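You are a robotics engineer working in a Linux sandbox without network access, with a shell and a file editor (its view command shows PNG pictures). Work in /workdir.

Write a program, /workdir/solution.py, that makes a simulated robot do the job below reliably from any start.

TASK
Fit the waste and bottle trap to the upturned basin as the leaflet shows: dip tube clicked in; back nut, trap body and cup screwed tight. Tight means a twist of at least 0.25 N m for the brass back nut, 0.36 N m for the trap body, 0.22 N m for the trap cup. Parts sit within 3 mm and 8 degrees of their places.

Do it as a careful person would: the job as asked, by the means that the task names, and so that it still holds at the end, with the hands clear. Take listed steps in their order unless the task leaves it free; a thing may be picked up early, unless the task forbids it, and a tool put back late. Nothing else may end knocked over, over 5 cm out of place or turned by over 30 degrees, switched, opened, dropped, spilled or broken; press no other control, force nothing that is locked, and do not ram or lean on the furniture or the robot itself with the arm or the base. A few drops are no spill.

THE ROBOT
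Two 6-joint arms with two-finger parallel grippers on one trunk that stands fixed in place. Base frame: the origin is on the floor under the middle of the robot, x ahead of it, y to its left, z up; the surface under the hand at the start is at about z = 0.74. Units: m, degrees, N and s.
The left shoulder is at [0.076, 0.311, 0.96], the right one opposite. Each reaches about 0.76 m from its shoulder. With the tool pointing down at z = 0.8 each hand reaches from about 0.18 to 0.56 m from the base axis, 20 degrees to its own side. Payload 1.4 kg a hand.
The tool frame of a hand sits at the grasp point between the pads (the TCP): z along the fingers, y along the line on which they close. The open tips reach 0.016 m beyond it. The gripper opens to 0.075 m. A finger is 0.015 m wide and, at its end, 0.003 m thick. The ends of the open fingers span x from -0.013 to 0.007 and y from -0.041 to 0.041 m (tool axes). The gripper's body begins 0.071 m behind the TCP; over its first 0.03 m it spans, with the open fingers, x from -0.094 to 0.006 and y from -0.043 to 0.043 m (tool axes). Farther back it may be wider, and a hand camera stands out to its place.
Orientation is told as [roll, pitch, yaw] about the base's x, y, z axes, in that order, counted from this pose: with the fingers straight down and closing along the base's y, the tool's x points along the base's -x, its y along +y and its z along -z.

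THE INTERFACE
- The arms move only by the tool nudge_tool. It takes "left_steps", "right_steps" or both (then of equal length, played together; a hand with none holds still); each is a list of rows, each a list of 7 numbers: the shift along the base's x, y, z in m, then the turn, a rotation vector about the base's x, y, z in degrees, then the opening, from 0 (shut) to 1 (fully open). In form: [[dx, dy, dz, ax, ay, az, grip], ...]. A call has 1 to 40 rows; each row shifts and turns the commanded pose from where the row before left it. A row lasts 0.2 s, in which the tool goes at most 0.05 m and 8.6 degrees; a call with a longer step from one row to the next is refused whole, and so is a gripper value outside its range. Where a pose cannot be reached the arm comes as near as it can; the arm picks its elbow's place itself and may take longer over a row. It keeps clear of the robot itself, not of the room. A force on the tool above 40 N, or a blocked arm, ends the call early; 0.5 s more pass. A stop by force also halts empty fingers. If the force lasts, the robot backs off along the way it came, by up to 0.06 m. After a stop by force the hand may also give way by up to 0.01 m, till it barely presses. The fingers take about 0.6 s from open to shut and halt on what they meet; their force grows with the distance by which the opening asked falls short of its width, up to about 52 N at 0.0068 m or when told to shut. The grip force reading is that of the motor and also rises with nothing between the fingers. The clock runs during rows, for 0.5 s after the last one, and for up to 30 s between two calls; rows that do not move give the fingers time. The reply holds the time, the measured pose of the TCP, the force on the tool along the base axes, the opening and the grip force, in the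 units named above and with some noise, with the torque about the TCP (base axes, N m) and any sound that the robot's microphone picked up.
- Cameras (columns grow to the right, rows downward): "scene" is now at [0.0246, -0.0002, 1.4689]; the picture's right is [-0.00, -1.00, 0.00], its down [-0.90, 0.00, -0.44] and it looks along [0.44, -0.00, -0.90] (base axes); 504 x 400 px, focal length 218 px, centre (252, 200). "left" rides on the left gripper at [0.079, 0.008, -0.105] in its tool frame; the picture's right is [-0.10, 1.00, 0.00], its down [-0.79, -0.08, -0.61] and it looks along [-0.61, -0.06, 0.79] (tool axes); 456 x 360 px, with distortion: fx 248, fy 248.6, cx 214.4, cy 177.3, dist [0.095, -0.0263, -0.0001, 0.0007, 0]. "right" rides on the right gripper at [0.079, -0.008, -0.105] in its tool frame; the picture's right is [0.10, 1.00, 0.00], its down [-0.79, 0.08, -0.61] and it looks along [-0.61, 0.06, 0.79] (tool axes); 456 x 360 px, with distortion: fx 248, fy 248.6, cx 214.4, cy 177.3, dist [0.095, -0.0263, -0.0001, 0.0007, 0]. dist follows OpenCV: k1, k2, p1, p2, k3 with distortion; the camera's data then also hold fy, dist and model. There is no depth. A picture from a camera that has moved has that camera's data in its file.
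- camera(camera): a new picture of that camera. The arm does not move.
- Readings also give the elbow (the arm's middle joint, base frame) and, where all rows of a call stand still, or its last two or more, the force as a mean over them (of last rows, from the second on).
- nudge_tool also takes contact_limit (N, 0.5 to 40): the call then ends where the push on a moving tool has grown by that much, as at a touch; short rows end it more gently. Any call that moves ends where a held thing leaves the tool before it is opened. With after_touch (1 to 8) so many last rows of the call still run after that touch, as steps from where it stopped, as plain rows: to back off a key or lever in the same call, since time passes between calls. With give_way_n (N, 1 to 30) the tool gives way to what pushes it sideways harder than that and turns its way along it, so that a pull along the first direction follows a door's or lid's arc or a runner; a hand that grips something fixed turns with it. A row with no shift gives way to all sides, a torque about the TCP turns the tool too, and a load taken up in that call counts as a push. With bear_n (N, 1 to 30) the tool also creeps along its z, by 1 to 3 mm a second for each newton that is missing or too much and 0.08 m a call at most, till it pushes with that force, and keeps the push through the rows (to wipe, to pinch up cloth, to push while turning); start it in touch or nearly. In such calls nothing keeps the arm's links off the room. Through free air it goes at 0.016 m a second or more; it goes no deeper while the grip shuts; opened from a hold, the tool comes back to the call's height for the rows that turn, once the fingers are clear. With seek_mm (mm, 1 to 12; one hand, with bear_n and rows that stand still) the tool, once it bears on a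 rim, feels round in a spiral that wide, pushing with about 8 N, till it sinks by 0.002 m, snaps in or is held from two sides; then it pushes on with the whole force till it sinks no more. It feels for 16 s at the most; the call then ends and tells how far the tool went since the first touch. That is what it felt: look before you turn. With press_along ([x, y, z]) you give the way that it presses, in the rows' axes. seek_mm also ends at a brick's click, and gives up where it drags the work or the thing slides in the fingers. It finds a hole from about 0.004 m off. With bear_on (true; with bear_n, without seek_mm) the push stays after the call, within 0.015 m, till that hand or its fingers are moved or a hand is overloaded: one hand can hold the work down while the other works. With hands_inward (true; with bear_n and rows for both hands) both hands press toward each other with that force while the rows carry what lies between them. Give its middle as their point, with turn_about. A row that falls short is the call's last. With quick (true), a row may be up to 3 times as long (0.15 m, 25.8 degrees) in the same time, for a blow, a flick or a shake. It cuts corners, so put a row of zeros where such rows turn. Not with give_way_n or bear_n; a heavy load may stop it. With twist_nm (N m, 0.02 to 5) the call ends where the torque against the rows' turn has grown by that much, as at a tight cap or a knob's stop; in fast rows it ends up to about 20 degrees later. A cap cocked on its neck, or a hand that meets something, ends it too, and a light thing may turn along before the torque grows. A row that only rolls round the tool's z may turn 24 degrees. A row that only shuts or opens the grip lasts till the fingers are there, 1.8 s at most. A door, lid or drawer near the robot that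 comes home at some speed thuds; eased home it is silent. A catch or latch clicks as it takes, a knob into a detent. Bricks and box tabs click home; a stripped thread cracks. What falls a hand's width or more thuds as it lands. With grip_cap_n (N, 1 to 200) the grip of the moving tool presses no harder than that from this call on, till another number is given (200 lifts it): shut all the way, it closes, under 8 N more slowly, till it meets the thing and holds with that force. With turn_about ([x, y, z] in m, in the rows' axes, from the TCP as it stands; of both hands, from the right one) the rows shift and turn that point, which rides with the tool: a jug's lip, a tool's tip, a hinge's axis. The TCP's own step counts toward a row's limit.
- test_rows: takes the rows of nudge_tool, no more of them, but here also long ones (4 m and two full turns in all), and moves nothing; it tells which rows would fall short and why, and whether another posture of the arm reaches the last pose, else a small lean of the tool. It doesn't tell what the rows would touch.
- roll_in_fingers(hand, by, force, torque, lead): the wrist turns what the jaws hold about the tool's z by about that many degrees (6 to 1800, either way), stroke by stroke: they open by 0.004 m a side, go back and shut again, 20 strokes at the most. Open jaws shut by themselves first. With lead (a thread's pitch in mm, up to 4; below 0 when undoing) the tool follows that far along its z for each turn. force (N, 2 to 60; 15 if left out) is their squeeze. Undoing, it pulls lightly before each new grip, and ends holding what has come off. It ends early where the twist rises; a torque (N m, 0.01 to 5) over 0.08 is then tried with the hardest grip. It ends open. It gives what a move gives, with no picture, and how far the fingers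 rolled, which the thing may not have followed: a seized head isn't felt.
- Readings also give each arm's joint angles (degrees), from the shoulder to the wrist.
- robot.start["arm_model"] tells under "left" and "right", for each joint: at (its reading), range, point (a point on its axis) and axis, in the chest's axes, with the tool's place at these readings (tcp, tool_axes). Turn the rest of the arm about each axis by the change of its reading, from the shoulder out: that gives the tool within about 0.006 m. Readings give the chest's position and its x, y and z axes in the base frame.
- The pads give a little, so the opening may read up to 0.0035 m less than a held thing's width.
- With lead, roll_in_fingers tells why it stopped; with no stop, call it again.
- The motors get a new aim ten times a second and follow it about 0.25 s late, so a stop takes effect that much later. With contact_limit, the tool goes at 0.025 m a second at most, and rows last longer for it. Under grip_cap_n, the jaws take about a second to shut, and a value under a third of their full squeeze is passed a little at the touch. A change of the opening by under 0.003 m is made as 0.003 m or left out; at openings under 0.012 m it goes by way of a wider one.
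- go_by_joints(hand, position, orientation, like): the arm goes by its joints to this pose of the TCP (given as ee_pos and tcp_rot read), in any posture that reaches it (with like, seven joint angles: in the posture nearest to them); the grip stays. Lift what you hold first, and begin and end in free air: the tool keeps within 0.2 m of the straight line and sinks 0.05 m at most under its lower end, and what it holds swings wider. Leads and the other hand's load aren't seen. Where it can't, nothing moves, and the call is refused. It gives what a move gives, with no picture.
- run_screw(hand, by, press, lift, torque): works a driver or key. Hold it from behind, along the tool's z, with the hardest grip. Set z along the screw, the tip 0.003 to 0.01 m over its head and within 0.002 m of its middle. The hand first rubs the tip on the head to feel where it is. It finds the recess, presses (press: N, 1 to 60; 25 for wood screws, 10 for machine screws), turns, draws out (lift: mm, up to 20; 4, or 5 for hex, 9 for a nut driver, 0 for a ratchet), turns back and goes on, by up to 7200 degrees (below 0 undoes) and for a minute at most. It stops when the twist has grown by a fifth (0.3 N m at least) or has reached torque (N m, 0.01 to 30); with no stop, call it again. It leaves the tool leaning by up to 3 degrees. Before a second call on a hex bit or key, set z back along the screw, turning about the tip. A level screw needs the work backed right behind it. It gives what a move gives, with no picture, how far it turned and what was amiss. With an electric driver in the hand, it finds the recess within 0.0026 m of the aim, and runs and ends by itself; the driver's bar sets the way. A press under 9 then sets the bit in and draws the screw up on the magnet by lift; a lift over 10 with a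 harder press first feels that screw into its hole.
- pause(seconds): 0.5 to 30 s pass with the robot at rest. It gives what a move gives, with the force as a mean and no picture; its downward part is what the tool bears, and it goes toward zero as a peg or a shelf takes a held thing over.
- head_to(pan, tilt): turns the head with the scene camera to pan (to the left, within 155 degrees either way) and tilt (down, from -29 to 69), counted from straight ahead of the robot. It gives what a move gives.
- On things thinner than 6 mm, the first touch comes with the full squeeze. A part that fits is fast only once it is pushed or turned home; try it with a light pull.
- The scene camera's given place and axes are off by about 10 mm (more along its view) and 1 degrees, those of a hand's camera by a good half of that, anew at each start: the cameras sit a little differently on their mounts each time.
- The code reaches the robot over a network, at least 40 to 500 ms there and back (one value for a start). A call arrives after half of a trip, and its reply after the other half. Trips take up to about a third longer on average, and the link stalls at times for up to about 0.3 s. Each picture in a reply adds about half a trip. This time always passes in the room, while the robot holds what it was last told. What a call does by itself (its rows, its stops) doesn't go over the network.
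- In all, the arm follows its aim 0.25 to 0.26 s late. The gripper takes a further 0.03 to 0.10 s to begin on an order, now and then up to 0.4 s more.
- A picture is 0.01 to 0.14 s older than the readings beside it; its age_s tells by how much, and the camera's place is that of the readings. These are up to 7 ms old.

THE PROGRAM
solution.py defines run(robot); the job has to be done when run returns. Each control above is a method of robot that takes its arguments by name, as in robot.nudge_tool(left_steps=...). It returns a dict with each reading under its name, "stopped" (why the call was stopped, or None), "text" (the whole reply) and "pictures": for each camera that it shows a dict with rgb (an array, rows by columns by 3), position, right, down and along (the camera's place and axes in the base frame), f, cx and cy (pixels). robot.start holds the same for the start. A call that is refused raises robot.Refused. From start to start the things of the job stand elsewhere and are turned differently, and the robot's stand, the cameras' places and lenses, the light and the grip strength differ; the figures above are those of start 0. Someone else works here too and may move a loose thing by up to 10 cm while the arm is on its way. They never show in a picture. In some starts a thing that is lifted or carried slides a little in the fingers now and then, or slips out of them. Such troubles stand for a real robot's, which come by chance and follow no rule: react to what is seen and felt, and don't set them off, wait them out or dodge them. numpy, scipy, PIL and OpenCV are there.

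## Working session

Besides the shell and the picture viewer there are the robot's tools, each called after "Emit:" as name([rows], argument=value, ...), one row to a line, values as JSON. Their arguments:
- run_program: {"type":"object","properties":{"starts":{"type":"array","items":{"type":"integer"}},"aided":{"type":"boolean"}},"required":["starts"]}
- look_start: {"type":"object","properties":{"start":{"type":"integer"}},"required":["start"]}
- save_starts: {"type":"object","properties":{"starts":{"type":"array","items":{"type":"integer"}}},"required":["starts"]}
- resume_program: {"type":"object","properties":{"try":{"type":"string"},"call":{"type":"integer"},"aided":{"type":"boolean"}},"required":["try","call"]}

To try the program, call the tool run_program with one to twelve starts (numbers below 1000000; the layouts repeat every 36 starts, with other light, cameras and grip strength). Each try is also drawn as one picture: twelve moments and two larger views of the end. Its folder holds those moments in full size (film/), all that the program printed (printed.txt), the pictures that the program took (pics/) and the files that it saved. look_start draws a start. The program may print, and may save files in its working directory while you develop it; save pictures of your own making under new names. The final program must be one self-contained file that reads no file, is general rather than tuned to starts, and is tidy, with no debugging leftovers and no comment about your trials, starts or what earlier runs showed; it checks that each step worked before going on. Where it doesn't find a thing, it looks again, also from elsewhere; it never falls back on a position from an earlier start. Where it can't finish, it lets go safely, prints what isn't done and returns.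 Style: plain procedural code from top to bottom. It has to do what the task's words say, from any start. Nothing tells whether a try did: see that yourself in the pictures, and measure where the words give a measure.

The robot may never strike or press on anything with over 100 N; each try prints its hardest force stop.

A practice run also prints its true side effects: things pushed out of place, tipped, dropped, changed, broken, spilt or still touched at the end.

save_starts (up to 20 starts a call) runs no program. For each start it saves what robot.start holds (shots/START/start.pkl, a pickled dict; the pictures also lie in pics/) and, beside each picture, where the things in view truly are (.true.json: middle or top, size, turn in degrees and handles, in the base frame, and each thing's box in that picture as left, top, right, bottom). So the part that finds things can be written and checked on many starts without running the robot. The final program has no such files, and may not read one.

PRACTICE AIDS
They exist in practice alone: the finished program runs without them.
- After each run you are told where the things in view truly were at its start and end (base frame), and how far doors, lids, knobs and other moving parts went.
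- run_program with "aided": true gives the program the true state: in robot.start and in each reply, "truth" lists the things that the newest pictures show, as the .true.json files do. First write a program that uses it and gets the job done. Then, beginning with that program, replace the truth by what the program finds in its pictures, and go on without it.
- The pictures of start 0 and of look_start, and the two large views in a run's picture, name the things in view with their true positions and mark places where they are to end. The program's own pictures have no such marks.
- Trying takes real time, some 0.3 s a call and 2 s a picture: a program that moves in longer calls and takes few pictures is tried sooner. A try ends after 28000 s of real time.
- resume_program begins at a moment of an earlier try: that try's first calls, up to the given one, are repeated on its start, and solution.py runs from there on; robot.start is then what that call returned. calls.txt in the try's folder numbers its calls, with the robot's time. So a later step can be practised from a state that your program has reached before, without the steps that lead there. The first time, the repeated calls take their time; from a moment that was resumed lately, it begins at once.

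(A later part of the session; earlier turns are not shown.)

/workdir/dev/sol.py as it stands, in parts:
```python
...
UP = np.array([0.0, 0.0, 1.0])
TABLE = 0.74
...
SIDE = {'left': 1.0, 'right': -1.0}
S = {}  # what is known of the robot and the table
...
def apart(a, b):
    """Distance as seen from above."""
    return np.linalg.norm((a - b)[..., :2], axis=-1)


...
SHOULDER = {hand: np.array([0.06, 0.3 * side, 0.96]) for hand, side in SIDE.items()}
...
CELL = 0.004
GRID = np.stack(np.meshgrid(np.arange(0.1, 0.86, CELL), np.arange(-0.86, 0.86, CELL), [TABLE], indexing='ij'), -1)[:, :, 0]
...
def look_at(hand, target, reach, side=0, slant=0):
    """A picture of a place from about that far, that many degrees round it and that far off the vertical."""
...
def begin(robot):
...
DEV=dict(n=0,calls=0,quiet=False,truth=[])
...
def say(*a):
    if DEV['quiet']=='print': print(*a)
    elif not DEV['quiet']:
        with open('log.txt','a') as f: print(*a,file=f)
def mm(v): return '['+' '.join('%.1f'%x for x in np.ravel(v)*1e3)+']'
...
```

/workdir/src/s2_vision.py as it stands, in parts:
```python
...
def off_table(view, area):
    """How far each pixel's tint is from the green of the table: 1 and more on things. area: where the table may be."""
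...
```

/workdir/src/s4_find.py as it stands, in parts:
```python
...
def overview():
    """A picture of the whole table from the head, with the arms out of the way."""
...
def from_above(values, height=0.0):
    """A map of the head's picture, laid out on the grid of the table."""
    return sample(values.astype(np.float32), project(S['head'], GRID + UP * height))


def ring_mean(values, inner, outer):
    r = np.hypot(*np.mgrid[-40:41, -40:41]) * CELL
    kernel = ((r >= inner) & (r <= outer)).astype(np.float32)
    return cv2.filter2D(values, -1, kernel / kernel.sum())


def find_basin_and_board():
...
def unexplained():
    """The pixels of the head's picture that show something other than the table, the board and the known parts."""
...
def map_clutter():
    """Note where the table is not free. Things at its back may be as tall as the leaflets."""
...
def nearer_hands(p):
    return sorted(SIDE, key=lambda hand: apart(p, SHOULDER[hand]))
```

```bash
cd /workdir; cat src/s3_room.py src/s4_find.py src/s9_run.py
```

```text
# ---------------------------------------------------------------- room for the arm

CELL = 0.004
GRID = np.stack(np.meshgrid(np.arange(0.1, 0.86, CELL), np.arange(-0.86, 0.86, CELL), [TABLE], indexing='ij'), -1)[:, :, 0]
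BLADE = [(16, -6, 7, 3), (12, -8, 7, 3), (8, -12, 7, 3.5), (0, -19, 7, 4.5), (-8, -24, 7, 5.5), (-16, -29, 7, 6.5),
         (-30, -38, 8, 11), (-44, -50, 9, 15), (-58, -62, 10, 18)]  # a finger in mm: z, from x, to x, thickness
BALLS = ([(x, y, z, 14) for x in (-80, -56, -32, -8) for y in (-32, -11, 11, 32) for z in (-85, -100)]
         + [(-44, 0, -125, 42), (-44, 0, -166, 42), (40, 0, -118, 18), (76, 8, -120, 22), (76, -8, -120, 22)])
HULL = np.array([(0, 0, 0, 20), (71, 0, -120, 24), (-44, 0, -60, 68), (-44, 0, -166, 54), (-44, 30, -90, 34),
                 (-44, -30, -90, 34)]) / 1000
BOARD = np.array([0.125, 0.092])  # half its length and width
ROW, RAIL = 0.046, 0.011  # a row of washers from the board's middle, a rail from its row's middle


def hand_points(opening):
    """Points on the fingers and balls that fill the gripper and its camera: x, y, z, radius."""
    blade = [(x, side * (opening * 500 + y), z, 0) for z, x0, x1, thickness in BLADE
             for x in np.linspace(x0, x1, 4) for y in (0, thickness) for side in (1, -1)]
    return np.array(blade + BALLS) / 1000


def part_points(name, c, A):
    """Small balls on a part's outside."""
    a = np.arange(8) * np.pi / 4
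    rims = [s['origin'] + np.c_[r * np.cos(a), r * np.sin(a), 0 * a + z] @ s['axes'].T for s in SHAPE[name]
            for r in [s['P'][:, 0].max()] for z in np.linspace(s['P'][:, 1].min(), s['P'][:, 1].max(), 3)]
    X = c + np.concatenate(rims) @ A.T
    return np.c_[X, np.full(len(X), 0.002)]


def load_points(hand):
    """The hand as it is now, with what it holds."""
    points = hand_points(width(hand))
    if hand in S['held']:
        key, c, A = S['held'][hand]
        points = np.vstack([points, part_points(kind(key), c, A)])
    return points


def in_room(points, p, R):
    return p[..., None, :] + points[:, :3] @ np.swapaxes(R, -1, -2)


def on_grid(values, X):
    i, j = [((X[..., k] - GRID[0, 0, k]) / CELL + 0.5).astype(int).clip(0, GRID.shape[k] - 1) for k in (0, 1)]
    return values[i, j]


def gap_to_ground(X):
    """Distance from the table, the washer board and its rails."""
    c, A = S['board']
    along, across, height = np.moveaxis(abs((X - c) @ A), -1, 0)
    board = np.maximum(np.maximum(along - BOARD[0], across - BOARD[1]), height - 0.006)
    rails = np.maximum(np.maximum(along - BOARD[0], abs(abs(across - ROW) - RAIL) - 0.0028), height - 0.014)
    return np.minimum(X[..., 2] - TABLE, np.minimum(board, rails))


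def gap_to_things(X, skip=()):
    """Distance from the known parts and from everything else that stands on the table."""
    gap = np.min([np.hypot(on_grid(away, X), (X[..., 2] - top).clip(0)) for away, top in S['clutter']], 0)
    for key, (c, A) in S['things'].items():
        near = apart(X, c) < (0.24 if key == 'basin' else 0.18)
        if key not in skip and near.any():
            gap[near] = np.minimum(gap[near], distance(SHAPE[kind(key)], c, A, X[near]))
    return gap


def room(hand, qs, points, skip=()):
    """Clearance of the given points of the hand, and of the forearm, in each posture."""
    X = in_room(points, *true_pose(hand, qs))
    elbow, wrist, _ = arm_points(hand, qs + joint_error(qs, S['errors'][hand]))
    forearm = np.stack([elbow + (wrist - elbow) * u for u in (0.4, 0.6, 0.8, 1)], -2)
    X, radii = np.concatenate([X, forearm], -2), np.r_[points[:, 3], [0.04] * 4]
    return (gap_to_things(X, skip) - radii).min(-1), (gap_to_ground(X) - radii).min(-1)


def clear_of_trunk(hand, q):
    """Whether the hand stays off the plate that carries the arms, and off its own arm's foot."""
    X = in_room(HULL, *forward(hand, q))
    plate = np.stack([X[..., 0] - 0.166, abs(X[..., 1]) - 0.432, abs(X[..., 2] - 0.84) - 0.0185], -1)
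    gap = np.minimum(np.linalg.norm(plate.clip(0), axis=-1), apart(X, SHOULDER[hand]) - 0.065) - HULL[:, 3]
    return (gap.min(-1) > 0.009) & (-SIDE[hand] * q[..., 0] < np.radians(75))


def ease(hand, p, R):
    """Degrees of joint travel in hand at a pose; below zero where it cannot be taken."""
    q = solve(hand, p, R)
    return np.where(clear_of_trunk(hand, q), margin(q), np.minimum(margin(q), -1))


def way_to(hand, q1):
    """Postures that lead to q1, with the shoulder raised as far as it takes to clear everything."""
    q0, points, best = joints(hand), load_points(hand), (-np.inf, None)
    for raised in np.radians([0, 6, 12, 20, 30, 42, 56]):
        over = [np.r_[q[0], max(q[1] - raised, min(q[1], -0.6)), q[2:]] for q in (q0, q1)]
        corners = [q0, *over, q1]
        legs = [np.linspace(a, b, int(np.degrees(abs(b - a).max()) / 2) + 2) for a, b in zip(corners, corners[1:])]
        qs = np.vstack(legs)
        gaps = np.minimum(*room(hand, qs, points))
        gone = np.degrees(np.r_[0, np.cumsum(abs(np.diff(qs, axis=0)).max(1))])
        need = np.minimum(0.03, np.minimum(gaps[0] + gone * 0.001, gaps[-1] + (gone[-1] - gone) * 0.001) - 0.002)
        score = min((gaps - need).min(), 0) - 0.002 * (~clear_of_trunk(hand, qs)).sum() - raised * 1e-4
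        if score > best[0]:
            best = score, np.vstack([np.vstack([leg[3::3], leg[-1:]]) for leg in legs])
        if score > -0.001:
            break
    say('   way score %.3f' % best[0]) if best[0] < -0.005 else None  # dev
    return best[1]


def travel(hand, q):
    """Swing an arm to a posture, once the other one is out of the way."""
    for other in S['out'] - {hand}:
        park(other)
    S['out'].add(hand)
    for _ in range(2):
        if follow(hand, way_to(hand, q)) or not S['reply']['stopped']:
            return
        if hand in S['held']:
            check_held(hand)
    raise RuntimeError(f'the {hand} arm is held up')


def move_to(hand, p, R):
    travel(hand, solve(hand, p, R))


def park(hand):
    follow(hand, way_to(hand, np.radians([65 * SIDE[hand], -10, 100, 80, 90, 0])))
    S['out'].discard(hand)


def look_at(hand, target, reach, side=0, slant=0):
    """A picture of a place from about that far, that many degrees round it and that far off the vertical."""
    gaze = unit(np.array([-0.3, 0, 0.95]))
    turns, tilts, reaches = combine(np.arange(-90, 91, 15), np.arange(-30, 56, 5), [reach, reach + 0.04])
    R = tilted(bearing(hand, target) + turns, tilts)
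    eye = target - reaches[:, None] * (R @ gaze)
    p = eye - R @ S['mount'][hand][0]
    free, gaps = ease(hand, p, R), np.minimum(*room(hand, solve(hand, p, R), load_points(hand)))
    sight = target + (eye - target)[:, None] * np.linspace(0.2, 0.8, 7)[:, None]
    hidden = distance(SHAPE['basin'], *S['things']['basin'], sight).min(1) < 0.02
    cost = (abs(lean_of(R @ gaze) - slant) + 0.3 * abs(turns - side) + 200 * (reaches - reach) + 30 * hidden
            + 3 * (8 - free).clip(0) + 2000 * (0.035 - gaps).clip(0))
    cost[(free < 2) | (gaps < 0.01)] = np.inf
    if np.isinf(cost.min()):
        return None
    move_to(hand, p[cost.argmin()], R[cost.argmin()])
    return look(hand)
# ---------------------------------------------------------------- finding things

WASTE_TOP = 0.872
RAIL_TOP = 0.754
ON_BOARD = {'first rubber': (0.09, -ROW), 'white': (0, -ROW), 'second rubber': (-0.09, -ROW), 'red': (0.05, ROW),
            'blue': (-0.05, ROW)}
LOOSE = ('collar', 'nut', 'body', 'tube', 'cup')


def overview():
    """A picture of the whole table from the head, with the arms out of the way."""
    for hand in sorted(S['out']):
        park(hand)
    S['reply'] = S['robot'].head_to(pan=0, tilt=55)
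    note(S['reply'])  # dev
    reply = S['robot'].camera(camera='scene')
    view = make_view(reply['pictures']['scene'])
    keep_picture(view, reply)  # dev
    S['head'] = read_table(view)


def read_table(view):
    rows, columns = np.indices(view['grey'].shape)
    X = on_level(view, np.dstack([columns, rows]), TABLE)
    area = (abs(X[..., 0] - 0.45) < 0.3) & (abs(X[..., 1]) < 0.8)
    return dict(view, off=off_table(view, area))


def from_above(values, height=0.0):
    """A map of the head's picture, laid out on the grid of the table."""
    return sample(values.astype(np.float32), project(S['head'], GRID + UP * height))


def ring_mean(values, inner, outer):
    r = np.hypot(*np.mgrid[-40:41, -40:41]) * CELL
    kernel = ((r >= inner) & (r <= outer)).astype(np.float32)
    return cv2.filter2D(values, -1, kernel / kernel.sum())


def find_basin_and_board():
    head = S['head']
    usual = np.median(head['warm'][head['off'] < 0.5])
    wood = from_above(head['warm'] - usual > 0.42, 0.008)
    steel = from_above(head['off'] > 0.9, 0.02) * (1 - wood)
    green = from_above(head['off'] < 0.9)
    score = ring_mean(steel, 0, 0.115) + ring_mean(green, 0.14, 0.16)
    c = at_height(GRID.reshape(-1, 3)[score.argmax()], WASTE_TOP)
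    boards = []
    wood = cv2.morphologyEx((wood > 0.5).astype(np.uint8), cv2.MORPH_CLOSE, np.ones((5, 5)))
    for contour in cv2.findContours(wood, cv2.RETR_EXTERNAL, cv2.CHAIN_APPROX_NONE)[0]:
        box = cv2.boxPoints(cv2.minAreaRect(contour))[:, ::-1] * CELL + GRID[0, 0, :2]
        short, long = sorted([box[1] - box[0], box[2] - box[1]], key=np.linalg.norm)
        sizes = np.array([np.linalg.norm(long), np.linalg.norm(short), cv2.contourArea(contour) * CELL ** 2])
        wrong = abs(sizes / [*2 * BOARD, 4 * BOARD.prod()] - 1).sum()
        boards.append((wrong, np.r_[box.mean(0), TABLE], yawed(yaw_of(long))))
    wrong, middle, A = min(boards, key=lambda b: b[0], default=(1, None, None))
    say('basin', mm(c), '%.2f' % score.max(), 'board', mm(middle), '%.0f %.2f' % (yaw_of(A[:, 0]), wrong))  # dev
    if score.max() < 1.1 or wrong > 0.5:
        return False
    wood_ring = ring_mean(from_above(head['cool'] - head['warm'] + head['light'], 0.015), 0.022, 0.031)
    if on_grid(wood_ring, middle + A[:, 1] * ROW) > on_grid(wood_ring, middle - A[:, 1] * ROW):
        A = A @ yawed(180)
    S['board'] = middle, A
    S['things'].update(basin=(c, np.eye(3)), waste=(c, np.eye(3)))
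    for key, place in ON_BOARD.items():
        S['things'][key] = at_height(middle + A[:, :2] @ place, RAIL_TOP), np.eye(3)
    return True


def unexplained():
    """The pixels of the head's picture that show something other than the table, the board and the known parts."""
    head, (c, A) = S['head'], S['board']
    known = np.zeros(head['grey'].shape, np.uint8)
    corners = c + np.array([(1, 1), (1, -1), (-1, -1), (-1, 1)]) * (BOARD + 0.004) @ A[:, :2].T + UP * 0.006
    cv2.fillConvexPoly(known, np.round(project(head, corners)).astype(np.int32), 1)
    for key, (c, A) in S['things'].items():
        known |= shadow(head, SHAPE[kind(key)], c, A)
    return (head['off'] > 1) & (cv2.dilate(known, np.ones((7, 7))) == 0)


def map_clutter():
    """Note where the table is not free. Things at its back may be as tall as the leaflets."""
    taken = (from_above(unexplained()) > 0.5).astype(np.uint8)
    taken = cv2.morphologyEx(taken, cv2.MORPH_OPEN, np.ones((3, 3)))
    count, blobs = cv2.connectedComponents(taken)
    large = (np.bincount(blobs.ravel(), minlength=count) * CELL ** 2 > 0.012)[blobs] & (taken > 0)
    edge = np.median((from_above(S['head']['off']) < 1).argmax(0))
    behind_edge = np.arange(len(GRID))[:, None] > edge + 3
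    layers = ((taken > 0) & behind_edge, TABLE + 0.06), (large & behind_edge, 0.875), (large & (GRID[..., 0] > 0.58), 1.01)
    S['clutter'] = [(cv2.distanceTransform((~cells).astype(np.uint8), cv2.DIST_L2, 5) * CELL, top) for cells, top in layers]
    S['bare'] = cv2.distanceTransform(1 - taken, cv2.DIST_L2, 5) * CELL


def likely_places():
    """Places where the head sees something small that is not yet known, the likeliest first."""
    taken = from_above(unexplained(), 0.012)
    score = np.minimum(ring_mean(taken, 0, 0.032), 0.6) - 0.8 * ring_mean(taken, 0.055, 0.075) + 0.1 * ring_mean(taken, 0, 0.04)
    score *= (np.minimum(*[apart(GRID, shoulder) for shoulder in SHOULDER.values()]) < 0.78) & (abs(GRID[..., 1]) < 0.7)
    places = []
    while score.max() > 0.12 and len(places) < 12:
        places.append(GRID.reshape(-1, 3)[score.argmax()] + UP * 0.012)
        say('  likely', mm(places[-1][:2]), '%.2f' % score.max()) if DEV['quiet'] else None  # dev
        score[apart(GRID, places[-1]) < 0.055] = 0
    return places


def nearer_hands(p):
    return sorted(SIDE, key=lambda hand: apart(p, SHOULDER[hand]))
# ---------------------------------------------------------------- the job

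def begin(robot):
    S.clear()
    S.update(robot=robot, reply=robot.start, out=set(SIDE), things={}, held={}, sightings=[], aim={}, grip={}, mount={},
             errors={hand: np.zeros(12) for hand in SIDE}, board=(UP * 0.5, np.eye(3)),
             clutter=[(np.zeros(GRID.shape[:2]), WASTE_TOP)])
    S['told mount'] = {}
    for hand in SIDE:
        view, (p, R) = make_view(robot.start['pictures'][hand]), read_pose(hand)
        S['aim'][hand], S['grip'][hand] = joints(hand), 1.0
        S['told mount'][hand] = (view['eye'] - p) @ R, view['axes'] @ R
        S['mount'][hand] = find_mount(hand, [view])
```

```bash
cd /workdir; cat src/devtools.py build.py dev/t1.py dev/d2.py dev/truth.py lg.sh; ls runs | tail -5; nproc; free -g
```

```text
import pickle,os,time
np.set_printoptions(precision=4,suppress=True,linewidth=170)
DEV=dict(n=0,calls=0,quiet=False,truth=[])
SH={'upturned steel basin':'basin','brass back nut':'nut','grey overflow collar':'collar','trap body':'body','grey dip tube':'tube','trap cup':'cup','white plastic washer':'white','small red washer':'red','blue sealing ring':'blue','thick rubber washer':'rubber','washer board':'board'}
def say(*a):
    if DEV['quiet']=='print': print(*a)
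    elif not DEV['quiet']:
        with open('log.txt','a') as f: print(*a,file=f)
def mm(v): return '['+' '.join('%.1f'%x for x in np.ravel(v)*1e3)+']'
STD=('stops so far','t:','left_','right_','chest','head pan','left joints','right joints')
def note(r):
    DEV['calls']+=1; x=' | '.join(l for l in r['text'].split('\n') if l and not l.startswith(STD))
    if x not in('','done','ok'): say('   !! c%d'%DEV['calls'],x.replace('; the commanded pose is now the measured one','').replace('the torque grew by the amount asked','twist')[:200])
def keep_picture(view,reply):
    DEV['n']+=1; DEV['calls']+=1; view['n']=DEV['n']; h=view.get('hand','scene')
    if 'truth' in reply: DEV['truth']=reply['truth']
    pickle.dump(dict(pic=reply['pictures'][h],truth=reply.get('truth'),tag='',hand=h,q=view.get('q'),width=width(h) if h in SIDE else 0,state={k:S.get(k) for k in('mount','errors','things','held','board','axis','fitted')}),open('v%03d.pkl'%DEV['n'],'wb'))
def show_fit(view,name,fit):
    if DEV['quiet']: return
    with open('fits.pkl','ab') as f: pickle.dump((view['n'],name,fit['c'],fit['A'],fit['match'],*fit['dbg']),f)
def tr(name,near=None):
    c=[t for t in DEV['truth'] if SH.get(t['name'])==name]
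    if near is not None: c.sort(key=lambda t:np.linalg.norm(np.array(t['centre'])-near))
    return c[0] if c else None
def true_rel(name,z):
    b=tr('basin')
    if b is None: return ''
    t=tr(name,np.r_[b['centre'][:2],z])
    return '' if t is None else '{%s t%d y%d}'%(' '.join('%.0f'%x for x in (np.array(t['centre'])-np.array(b['centre'])*[1,1,0])*1e3),t['tilt'],t['yaw'])
def checkpoint(tag):
    say('== %s call %d t%.0f'%(tag,DEV['calls'],S['reply']['t'])); pickle.dump(({k:v for k,v in S.items() if k!='robot'},dict(DEV)),open('state_%d.pkl'%DEV['calls'],'wb'))
def restore(robot,run,call):
    import glob
    s,d=pickle.load(open(sorted(glob.glob('/workdir/runs/%s*/state_%d.pkl'%(run,call)))[-1],'rb')); S.update(s,robot=robot); DEV.update(d,n=0)
def load_view(run,n):
    import glob
    d=pickle.load(open(sorted(glob.glob('/workdir/runs/%s*/v%03d.pkl'%(run,n)))[-1],'rb')); S.update({k:v for k,v in d['state'].items() if v is not None}); DEV['truth']=d['truth'] or []
    v=dict(make_view(d['pic']),n=n,rgb=d['pic']['rgb'])
    return v if d['hand']=='scene' else mask_hand(placed(dict(v,hand=d['hand'],q=d['q'])),d['width'])
import sys,glob,re
def text(final,tail=None):
    fs=sorted(glob.glob('/workdir/src/s[0-9]*.py')); t='\n\n'.join(open(f).read() for f in fs)
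    if final: return ''.join(l for l in t.splitlines(True) if not l.rstrip().endswith('# dev'))
    return t+'\n\n'+open('/workdir/src/devtools.py').read()+('\n\n'+open(tail).read() if tail else '')
if __name__=='__main__':
    a=sys.argv[1:]
    open('/workdir/solution.py','w').write(text(a==['final'],a[0] if a and a!=['final'] else None))
    open('/workdir/dev/sol.py','w').write(text(False))
def run(robot):
    begin(robot); overview()
    if not find_basin_and_board(): return
    map_clutter(); c=S['things']['waste'][0]
    for h in SIDE:
        for reach,side,slant in ((0.24,0,25),(0.17,60,50),(0.17,-60,50),(0.16,0,65)):
            v=look_at(h,c,reach,side,slant); say('waste',h,v and v['n'])
    for p in likely_places():
        for h in nearer_hands(p):
            v=look_at(h,p,0.25)
            if v: say('part',v['n'],h,mm(p)); break
import sys; sys.path.insert(0,'/workdir/dev')
from sol import *
from truth import truth
DEV['quiet']='print'; ims=[]
for s in (0,2,5,9):
    d=pickle.load(open(f'/workdir/runs/009_start{s}/x_head.pkl','rb')); pic=d['pic'] if 'pic' in d else d
    S.update(things={},head=read_table(make_view(pic))); T=truth(s); print(s,T['basin']['centre'],T['board']['centre'],T['board']['yaw'],[T[n]['centre'][:2] for n in LOOSE])
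    find_basin_and_board(); map_clutter(); DEV['quiet']=True; P=likely_places(); DEV['quiet']='print'; print([mm(p[:2]) for p in P],yaw_of(S['board'][1][:,0]))
    im=np.dstack([(from_above(S['head']['off'])*80).clip(0,255)]*3).astype(np.uint8)
    for k,(a,t) in enumerate(S['clutter']): im[a==0]=[(255,0,0),(0,160,0),(0,0,200)][k]
    for p in P: cv2.circle(im,tuple(((p[:2]-GRID[0,0,:2])/CELL)[::-1].astype(int)),3,(0,255,255),-1)
    ims.append(im[::-1,::-1])
cv2.imwrite('/workdir/dev/z.png',np.vstack([np.hstack(ims[i:i+2]) for i in range(0,4,2)]))
import json,pickle,numpy as np
SH={'upturned steel basin':'basin','brass back nut':'nut','grey overflow collar':'collar','trap body':'body','grey dip tube':'tube','trap cup':'cup','white plastic washer':'white','small red washer':'red','blue sealing ring':'blue','thick rubber washer':'rubber','washer board':'board'}
def truth(s):
    T={}
    for c in ('scene','left','right'):
        for t in json.load(open(f'/workdir/shots/{s}/pics/000_{c}.true.json'))['things']:
            T[(t['name'],tuple(t['centre']))]=t
    out={}
    for (n,c),t in sorted(T.items()):
        n=SH.get(n,n)
        if n in out: n+='2'
        out[n]=t
    return out
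#!/bin/bash
# lg.sh [run-prefix] [exclude-regex] [lines] [width]
R=$(ls -d /workdir/runs/${1:-}* | tail -1); grep -Ev "${2:-^zzz}" $R/log.txt | sed 's/| basin \[371. -24.\] -90.0//; s/approached as far as the arm can//; s/the force on the tool changed by as much as was asked.*/touch/; s/np.float64//g' | cut -c1-${4:-150} | head -${3:-50}; tail -1 $R/calls.txt | cut -c1-100; tail -3 $R/printed.txt | cut -c1-200
041_start7
042_start35
043_start35
044_start35
045_start35
2
               total        used        free      shared  buff/cache   available
Mem:               3           0           3           0           0           3
Swap:              0           0           0
```

```bash
cd /workdir; ls runs/009* -d; python3 - <<'E'
import re
s=open('src/s4_find.py').read()
s=s.replace("""    usual = np.median(head['warm'][head['off'] < 0.5])
    wood = from_above(head['warm'] - usual > 0.42, 0.008)
""","""    tan = head['warm'] - head['cool']
    wood = from_above((tan - np.median(tan[head['off'] < 0.5]) > 0.2) & (head['off'] > 2), 0.008)
""")
s=s.replace("""    count, blobs = cv2.connectedComponents(taken)
    large = (np.bincount(blobs.ravel(), minlength=count) * CELL ** 2 > 0.012)[blobs] & (taken > 0)
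    edge = np.median((from_above(S['head']['off']) < 1).argmax(0))
    behind_edge = np.arange(len(GRID))[:, None] > edge + 3
    layers = ((taken > 0) & behind_edge, TABLE + 0.06), (large & behind_edge, 0.875), (large & (GRID[..., 0] > 0.58), 1.01)
""","""    edge = np.median((from_above(S['head']['off']) < 1).argmax(0))
    standing = taken * (np.arange(len(GRID))[:, None] > edge + 3)
    count, blobs = cv2.connectedComponents(standing)
    large = (np.bincount(blobs.ravel(), minlength=count) * CELL ** 2 > 0.025)[blobs] & (standing > 0)
    layers = (standing > 0, TABLE + 0.06), (large, 0.875), (large & (GRID[..., 0] > 0.58), 1.01)
""")
open('src/s4_find.py','w').write(s)
E
python3 build.py dev/t1.py; python3 dev/d2.py | cut -c1-260
```

```text
runs/009_start0
runs/009_start2
runs/009_start5
runs/009_start9
0 [0.422, 0.043, 0.806] [0.397, 0.361, 0.747] -87.0 [[0.349, -0.194], [0.208, -0.005], [0.466, -0.178], [0.359, -0.393], [0.473, -0.427]]
basin [424.0 24.0 872.0] 2.00 board [387.1 324.2 740.0] 94 0.14
['[480.0 -444.0]', '[476.0 -192.0]', '[360.0 -404.0]', '[344.0 -212.0]', '[360.0 -548.0]', '[628.0 12.0]', '[596.0 -424.0]', '[220.0 -24.0]', '[756.0 -420.0]', '[444.0 -548.0]', '[640.0 392.0]', '[496.0 -688.0]'] -86.30861355893012
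2 [0.48, -0.015, 0.806] [0.544, 0.332, 0.747] -65.0 [[0.761, -0.215], [0.443, -0.452], [0.536, -0.242], [0.696, -0.076], [0.548, -0.47]]
basin [496.0 -20.0 872.0] 1.93 board [548.4 323.5 740.0] 114 0.08
['[564.0 -480.0]', '[444.0 -448.0]', '[552.0 -252.0]', '[708.0 -88.0]', '[772.0 -220.0]', '[756.0 -460.0]', '[508.0 -592.0]', '[720.0 16.0]', '[764.0 380.0]', '[608.0 -596.0]', '[664.0 -688.0]', '[580.0 -300.0]'] -65.55605481888442
5 [0.53, 0.04, 0.806] [0.494, 0.383, 0.747] -82.0 [[0.341, 0.056], [0.576, -0.366], [0.46, -0.196], [0.372, -0.435], [0.465, -0.287]]
basin [552.0 32.0 872.0] 1.80 board [508.5 370.2 740.0] 97 0.08
['[580.0 -376.0]', '[384.0 -448.0]', '[480.0 -308.0]', '[484.0 -200.0]', '[356.0 52.0]', '[712.0 -424.0]', '[456.0 -556.0]', '[704.0 104.0]', '[548.0 -552.0]', '[448.0 -260.0]', '[692.0 484.0]', '[612.0 -660.0]'] -82.6942463571718
9 [0.43, 0.09, 0.806] [0.37, 0.41, 0.747] -112.0 [[0.231, -0.063], [0.305, -0.263], [0.441, -0.166], [0.583, -0.237], [0.639, -0.027]]
basin [432.0 112.0 872.0] 1.92 board [360.8 436.0 740.0] 69 0.11
['[644.0 -4.0]', '[444.0 -148.0]', '[584.0 -216.0]', '[292.0 -248.0]', '[168.0 -676.0]', '[224.0 -36.0]', '[212.0 692.0]', '[348.0 -476.0]', '[592.0 -348.0]', '[652.0 104.0]', '[748.0 -336.0]', '[440.0 -472.0]'] -111.03751876567893
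```

View /workdir/dev/z.png

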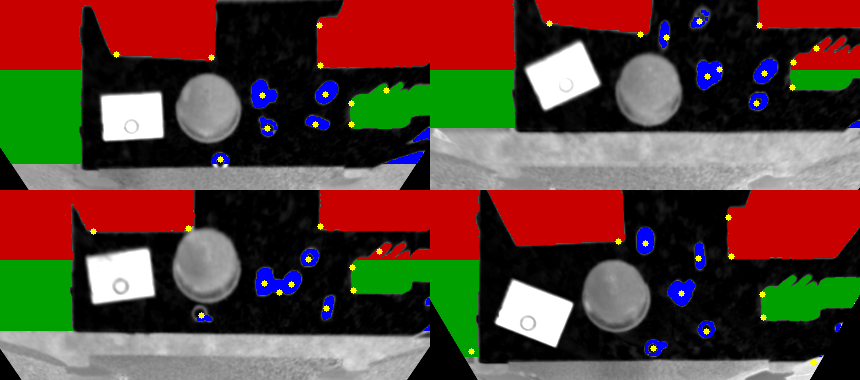

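```bash
cd /workdir; python3 - <<'E'
s=open('src/s4_find.py').read()
old=s[s.index("def map_clutter():"):s.index("def nearer_hands")]
new='''def map_clutter():
    """Note where the table is not free. Things at its back may be as tall as the leaflets."""
    green = from_above(S['head']['off'] + 9 * (1 - S['head']['free'])) < 1
    green = cv2.morphologyEx(green.astype(np.uint8), cv2.MORPH_OPEN, np.ones((5, 5)))
    table = np.zeros_like(green)
    cv2.fillConvexPoly(table, cv2.convexHull(cv2.findNonZero(green)), 1)
    table = np.maximum.accumulate(cv2.erode(table, np.ones((7, 7))), 0)
    taken = cv2.morphologyEx((from_above(unexplained()) > 0.5) * table, cv2.MORPH_OPEN, np.ones((3, 3)))
    count, blobs = cv2.connectedComponents(taken)
    large = (np.bincount(blobs.ravel(), minlength=count) * CELL ** 2 > 0.025)[blobs] * taken
    small, big, tall, off = [cv2.distanceTransform(1 - cells, cv2.DIST_L2, 5) * CELL
                             for cells in (taken, large, large * (GRID[..., 0] > 0.58), 1 - table)]
    S['clutter'] = [(small, TABLE + 0.06), (big, 0.875), (tall, 1.01)]
    S['bare'] = np.minimum(small, off)


def likely_places():
    """Places where the head sees something small that is not yet known, the likeliest first."""
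    taken = from_above(unexplained(), 0.012)
    score = np.minimum(ring_mean(taken, 0, 0.032), 0.6) - 0.8 * ring_mean(taken, 0.055, 0.075) + 0.1 * ring_mean(taken, 0, 0.04)
    score *= np.where(S['clutter'][1][0] > 0, 1, 0.5)
    score *= (np.minimum(*[apart(GRID, shoulder) for shoulder in SHOULDER.values()]) < 0.78) & (abs(GRID[..., 1]) < 0.7)
    places = []
    while score.max() > 0.1 and len(places) < 12:
        places.append(GRID.reshape(-1, 3)[score.argmax()] + UP * 0.012)
        say('  likely', mm(places[-1][:2]), '%.2f' % score.max()) if DEV['quiet'] else None  # dev
        score[apart(GRID, places[-1]) < 0.055] = 0
    return places


'''
s=s.replace(old,new)
open('src/s4_find.py','w').write(s)
E
cat > dev/t1.py <<'E'
def run(robot):
    begin(robot); overview()
    if not find_basin_and_board(): return
    map_clutter(); c=S['things']['waste'][0]
    for h in SIDE:
        for reach,side,slant in ((0.24,0,25),(0.17,60,50),(0.17,-60,50),(0.16,0,65)):
            v=look_at(h,c,reach,side,slant); say('waste',h,v and v['n'])
    for p in likely_places()[:7]:
        for h in nearer_hands(p):
            v=look_at(h,p,0.25)
            if v: say('part',v['n'],h,mm(p)); break
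E
python3 build.py dev/t1.py; python3 dev/d2.py | grep "^\[" | cut -c1-200
```

```text
['[480.0 -444.0]', '[476.0 -192.0]', '[360.0 -404.0]', '[344.0 -212.0]', '[364.0 -544.0]', '[220.0 -24.0]', '[616.0 36.0]', '[588.0 -432.0]', '[436.0 -544.0]', '[736.0 -412.0]', '[636.0 384.0]', '[640
['[564.0 -480.0]', '[444.0 -448.0]', '[552.0 -252.0]', '[708.0 -88.0]', '[772.0 -220.0]', '[748.0 -468.0]', '[516.0 -584.0]', '[720.0 16.0]', '[764.0 380.0]', '[580.0 -300.0]', '[504.0 -224.0]', '[588
['[580.0 -376.0]', '[384.0 -448.0]', '[480.0 -308.0]', '[484.0 -200.0]', '[356.0 52.0]', '[700.0 -432.0]', '[464.0 -548.0]', '[704.0 104.0]', '[540.0 -548.0]', '[448.0 -260.0]', '[688.0 476.0]', '[612
['[644.0 -4.0]', '[444.0 -148.0]', '[584.0 -216.0]', '[292.0 -248.0]', '[224.0 -36.0]', '[652.0 104.0]', '[360.0 -468.0]', '[608.0 -336.0]', '[176.0 -648.0]', '[172.0 660.0]', '[744.0 -332.0]', '[636.
```

View /workdir/dev/z.png

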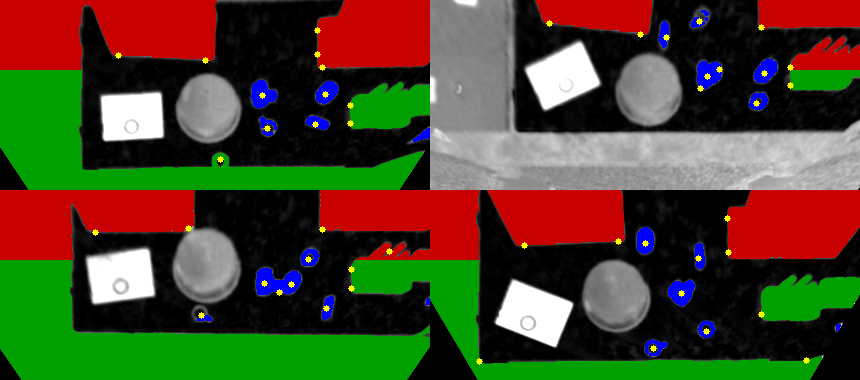

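```bash
cd /workdir; python3 - <<'E'
s=open('src/s4_find.py').read()
s=s.replace("green = from_above(S['head']['off'] + 9 * (1 - S['head']['free'])) < 1","green = from_above(S['head']['off'] < 1) > 0.5")
s=s.replace("""    return dict(view, off=off_table(view, area))""","""    return dict(view, off=off_table(view, area))""")
open('src/s4_find.py','w').write(s)
E
python3 build.py dev/t1.py; python3 dev/d2.py | grep "^\[" | cut -c1-140
```

```text
['[480.0 -444.0]', '[476.0 -192.0]', '[360.0 -404.0]', '[344.0 -212.0]', '[364.0 -544.0]', '[220.0 -24.0]', '[616.0 36.0]', '[588.0 -432.0]'
['[564.0 -480.0]', '[444.0 -448.0]', '[552.0 -252.0]', '[708.0 -88.0]', '[772.0 -220.0]', '[748.0 -468.0]', '[516.0 -584.0]', '[720.0 16.0]'
['[580.0 -376.0]', '[384.0 -448.0]', '[480.0 -308.0]', '[484.0 -200.0]', '[356.0 52.0]', '[700.0 -432.0]', '[464.0 -548.0]', '[704.0 104.0]'
['[644.0 -4.0]', '[444.0 -148.0]', '[584.0 -216.0]', '[292.0 -248.0]', '[168.0 -676.0]', '[224.0 -36.0]', '[212.0 692.0]', '[652.0 104.0]', 
```

View /workdir/dev/z.png

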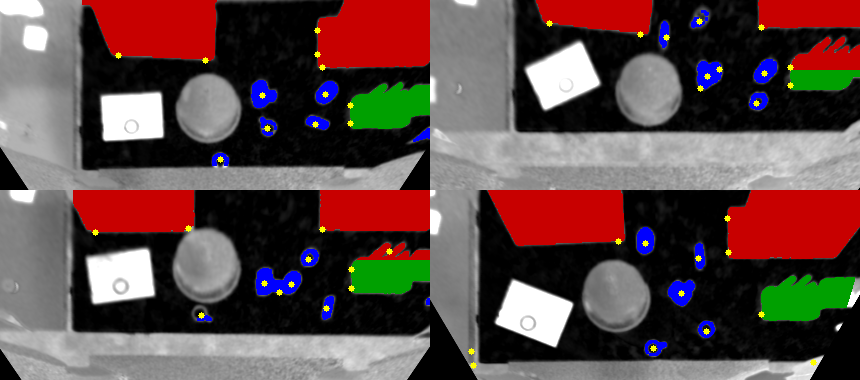

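```bash
cd /workdir; python3 - <<'E'
s=open('src/s4_find.py').read()
s=s.replace("""    small, big, tall, off = [cv2.distanceTransform(1 - cells, cv2.DIST_L2, 5) * CELL
                             for cells in (taken, large, large * (GRID[..., 0] > 0.58), 1 - table)]""","""    small, big, tall, S['edge'] = [cv2.distanceTransform(1 - cells, cv2.DIST_L2, 5) * CELL
                                   for cells in (taken, large, large * (GRID[..., 0] > 0.58), 1 - table)]""")
s=s.replace("    S['bare'] = np.minimum(small, off)\n","")
s=s.replace("score *= np.where(S['clutter'][1][0] > 0, 1, 0.5)","score *= np.where(S['clutter'][1][0] > 0, 1, 0.5) * (S['edge'] > 0)")
open('src/s4_find.py','w').write(s)
E
python3 build.py dev/t1.py; python3 dev/d2.py | grep "^\[" | cut -c1-140
```

```text
['[480.0 -444.0]', '[476.0 -192.0]', '[360.0 -404.0]', '[344.0 -212.0]', '[364.0 -544.0]', '[220.0 -24.0]', '[616.0 36.0]', '[588.0 -432.0]'
['[564.0 -480.0]', '[444.0 -448.0]', '[552.0 -252.0]', '[708.0 -88.0]', '[772.0 -220.0]', '[748.0 -468.0]', '[516.0 -584.0]', '[720.0 16.0]'
['[580.0 -376.0]', '[384.0 -448.0]', '[480.0 -308.0]', '[484.0 -200.0]', '[356.0 52.0]', '[700.0 -432.0]', '[464.0 -548.0]', '[704.0 104.0]'
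['[644.0 -4.0]', '[444.0 -148.0]', '[584.0 -216.0]', '[292.0 -248.0]', '[224.0 -36.0]', '[652.0 104.0]', '[360.0 -468.0]', '[608.0 -336.0]',
```

Emit:
run_program(starts=[35,2], aided=true)

```text
start 35: the program ran to its end; ended at 91 s after 35 calls; force stops 0; side effects: none; picture: runs/046_start35/film.png
truly, at the start (base frame, m): upturned steel basin middle [0.364, -0.079, 0.806], turned -177.0 degrees; thick rubber washer middle [0.33, 0.306, 0.757], turned -86.0 degrees; grey overflow collar middle [0.258, -0.29, 0.75], turned 87.0 degrees; thick rubber washer middle [0.343, 0.127, 0.757], turned -86.0 degrees; white plastic washer middle [0.336, 0.216, 0.755], turned -86.0 degrees; small red washer middle [0.432, 0.173, 0.755], turned -86.0 degrees; blue sealing ring middle [0.424, 0.273, 0.756], turned -86.0 degrees; brass back nut middle [0.276, -0.501, 0.745], turned -49.0 degrees; trap body middle [0.306, -0.385, 0.766], turned 179.0 degrees; grey dip tube middle [0.429, -0.564, 0.756], turned -142.0 degrees; trap cup middle [0.456, -0.352, 0.764], turned -154.0 degrees; washer board middle [0.382, 0.22, 0.747], turned -86.0 degrees
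truly, at the end (base frame, m): upturned steel basin middle [0.364, -0.079, 0.806], turned -177.0 degrees; thick rubber washer middle [0.33, 0.306, 0.757], turned -86.0 degrees; grey overflow collar middle [0.258, -0.29, 0.75], turned 87.0 degrees; thick rubber washer middle [0.343, 0.127, 0.757], turned -86.0 degrees; white plastic washer middle [0.336, 0.216, 0.755], turned -86.0 degrees; small red washer middle [0.432, 0.173, 0.755], turned -86.0 degrees; blue sealing ring middle [0.424, 0.273, 0.756], turned -86.0 degrees; brass back nut middle [0.276, -0.501, 0.745], turned -49.0 degrees; trap body middle [0.306, -0.385, 0.766], turned 179.0 degrees; grey dip tube middle [0.429, -0.564, 0.756], turned -142.0 degrees; trap cup middle [0.456, -0.352, 0.764], turned -154.0 degrees; blue taped plastic pipe middle [0.368, -0.665, 0.792], turned -90.0 degrees; long copper pipe middle [0.432, -0.665, 0.804], turned -90.0 degrees; red taped copper pipe middle [0.368, -0.715, 0.792], turned -90.0 degrees; long plastic pipe middle [0.432, -0.715, 0.804], turned -90.0 degrees; grey blanking plug middle [0.368, -0.765, 0.769], turned -90.0 degrees

start 2: the program ran to its end; ended at 86 s after 35 calls; force stops 0; side effects: none; picture: runs/046_start2/film.png
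truly, at the start (base frame, m): upturned steel basin middle [0.48, -0.015, 0.806], turned -5.0 degrees; thick rubber washer middle [0.465, 0.395, 0.757], turned -65.0 degrees; grey overflow collar middle [0.761, -0.215, 0.75], turned 129.0 degrees; thick rubber washer middle [0.54, 0.231, 0.757], turned -65.0 degrees; white plastic washer middle [0.502, 0.313, 0.755], turned -65.0 degrees; blue sealing ring middle [0.565, 0.397, 0.756], turned -65.0 degrees; brass back nut middle [0.443, -0.452, 0.745], turned 179.0 degrees; trap body middle [0.536, -0.242, 0.766], turned 36.0 degrees; grey dip tube middle [0.696, -0.076, 0.756], turned -94.0 degrees; trap cup middle [0.548, -0.47, 0.764], turned -141.0 degrees; blue taped plastic pipe middle [0.518, -0.615, 0.792], turned -90.0 degrees; washer board middle [0.544, 0.332, 0.747], turned -65.0 degrees; long copper pipe middle [0.582, -0.615, 0.804], turned -90.0 degrees; long plastic pipe middle [0.582, -0.665, 0.804], turned -90.0 degrees; pipe stand middle [0.55, -0.69, 0.753], turned -90.0 degrees
truly, at the end (base frame, m): upturned steel basin middle [0.48, -0.015, 0.806], turned -5.0 degrees; thick rubber washer middle [0.465, 0.395, 0.757], turned -65.0 degrees; grey overflow collar middle [0.761, -0.215, 0.75], turned 129.0 degrees; thick rubber washer middle [0.54, 0.231, 0.757], turned -65.0 degrees; white plastic washer middle [0.502, 0.313, 0.755], turned -65.0 degrees; brass back nut middle [0.443, -0.452, 0.745], turned 179.0 degrees; trap body middle [0.536, -0.242, 0.766], turned 36.0 degrees; grey dip tube middle [0.696, -0.076, 0.756], turned -94.0 degrees; trap cup middle [0.548, -0.47, 0.764], turned -141.0 degrees; long copper pipe middle [0.582, -0.615, 0.804], turned -90.0 degrees; blue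 taped plastic pipe middle [0.518, -0.615, 0.792], turned -90.0 degrees; long plastic pipe middle [0.582, -0.665, 0.804], turned -90.0 degrees; red taped copper pipe middle [0.518, -0.665, 0.792], turned -90.0 degrees; pipe set leaflet middle [0.839, -0.67, 0.873], turned -90.0 degrees; pipe stand middle [0.55, -0.69, 0.753], turned -90.0 degrees; red taped plastic pipe middle [0.582, -0.715, 0.786], turned -90.0 degrees
```

```bash
cd /workdir; ./lg.sh 046_start35 '^zz' 30 130; ./lg.sh 046_start2 '^zz' 30 130; cat dev/show.py
```

```text
mount left [ 6.8  4.9 -6.7] 0.69
mount right [ 4.6 -0.  -4.8] 0.76
basin [376.0 -84.0 872.0] 1.98 board [385.2 212.0 740.0] 94 0.05
waste left 2
waste left 3
waste left 4
waste left 5
waste right 6
waste right 7
waste right 8
waste right 9
part 10 right [464.0 -360.0 752.0]
part 11 right [316.0 -396.0 752.0]
part 12 right [276.0 -504.0 752.0]
part 13 right [432.0 -556.0 752.0]
part 14 right [260.0 -300.0 752.0]
part 15 right [596.0 -520.0 752.0]
part 16 right [360.0 -640.0 752.0]
35 90.3 s camera
mount left [ 2.1  2.  -0.6] 0.77
mount right [ 7.1 -0.5 -4.2] 0.78
basin [496.0 -20.0 872.0] 1.93 board [548.6 323.4 740.0] 115 0.08
waste left 2
waste left 3
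waste left 4
waste left 5
waste right 6
waste right 7
waste right 8
waste right 9
part 10 right [564.0 -476.0 752.0]
part 11 right [440.0 -448.0 752.0]
part 12 right [552.0 -252.0 752.0]
part 13 right [772.0 -220.0 752.0]
part 14 right [708.0 -88.0 752.0]
part 15 right [508.0 -588.0 752.0]
part 16 right [748.0 -476.0 752.0]
35 86.0 s camera
# show.py run cols scale half n1 n2 ... : pictures with fits (upright); half=0 -> whole picture
import sys,pickle,cv2,numpy as np,os,glob
run=sorted(glob.glob('/workdir/runs/'+sys.argv[1]+'*'))[-1];cols=int(sys.argv[2]);sc=float(sys.argv[3]);hw=int(sys.argv[4]);F=[]
if os.path.exists(run+'/fits.pkl'):
    with open(run+'/fits.pkl','rb') as f:
        while True:
            try:F.append(pickle.load(f))
            except EOFError:break
ims=[]
for a in sys.argv[5:]:
    raw=a.endswith('r');n=int(a.rstrip('r'));d=pickle.load(open(run+'/v%03d.pkl'%n,'rb'))
    im=cv2.resize(d['pic']['rgb'][:,:,::-1],None,fx=sc,fy=sc,interpolation=cv2.INTER_CUBIC);im=(255*(im/255.)**0.8).astype(np.uint8);mid=np.array([214,160.]);txt='%d %s'%(n,d['tag'])
    for k,name,c,A,fit,px,w in F:
        if k==n and len(px):
            mid=px.mean(0);txt+=' %s %.2f'%(name,fit)
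            for p,u in zip(px,w):
                if abs(p).max()<2000 and not raw: cv2.circle(im,tuple(np.round(((p+0.5)*sc-0.5)*8).astype(int)),7 if sc>1.6 else 4,(0,255,0) if u>0.25 else (0,0,255),-1,cv2.LINE_AA,3)
    if hw:
        x=int(np.clip(mid[0],0,455)*sc);y=int(np.clip(mid[1],0,359)*sc);h=int(hw*sc);im=cv2.copyMakeBorder(im,h,h,h,h,0)[y:y+2*h,x:x+2*h]
    if d['hand']!='scene': im=im[::-1,::-1].copy()
    cv2.putText(im,txt,(3,14),0,0.45,(0,255,255),1);ims.append(im)
ims=[cv2.resize(i,ims[0].shape[1::-1]) for i in ims]
while len(ims)%cols: ims.append(ims[0]*0)
cv2.imwrite('/workdir/dev/z.png',np.vstack([np.hstack(ims[i:i+cols]) for i in range(0,len(ims),cols)]))
```

```bash
cd /workdir; python3 dev/show.py 046_start35 4 0.75 0 2 3 4 5 6 7 8 9 10 11 12 13 14 15 16 1
```

```text
(no output)
```

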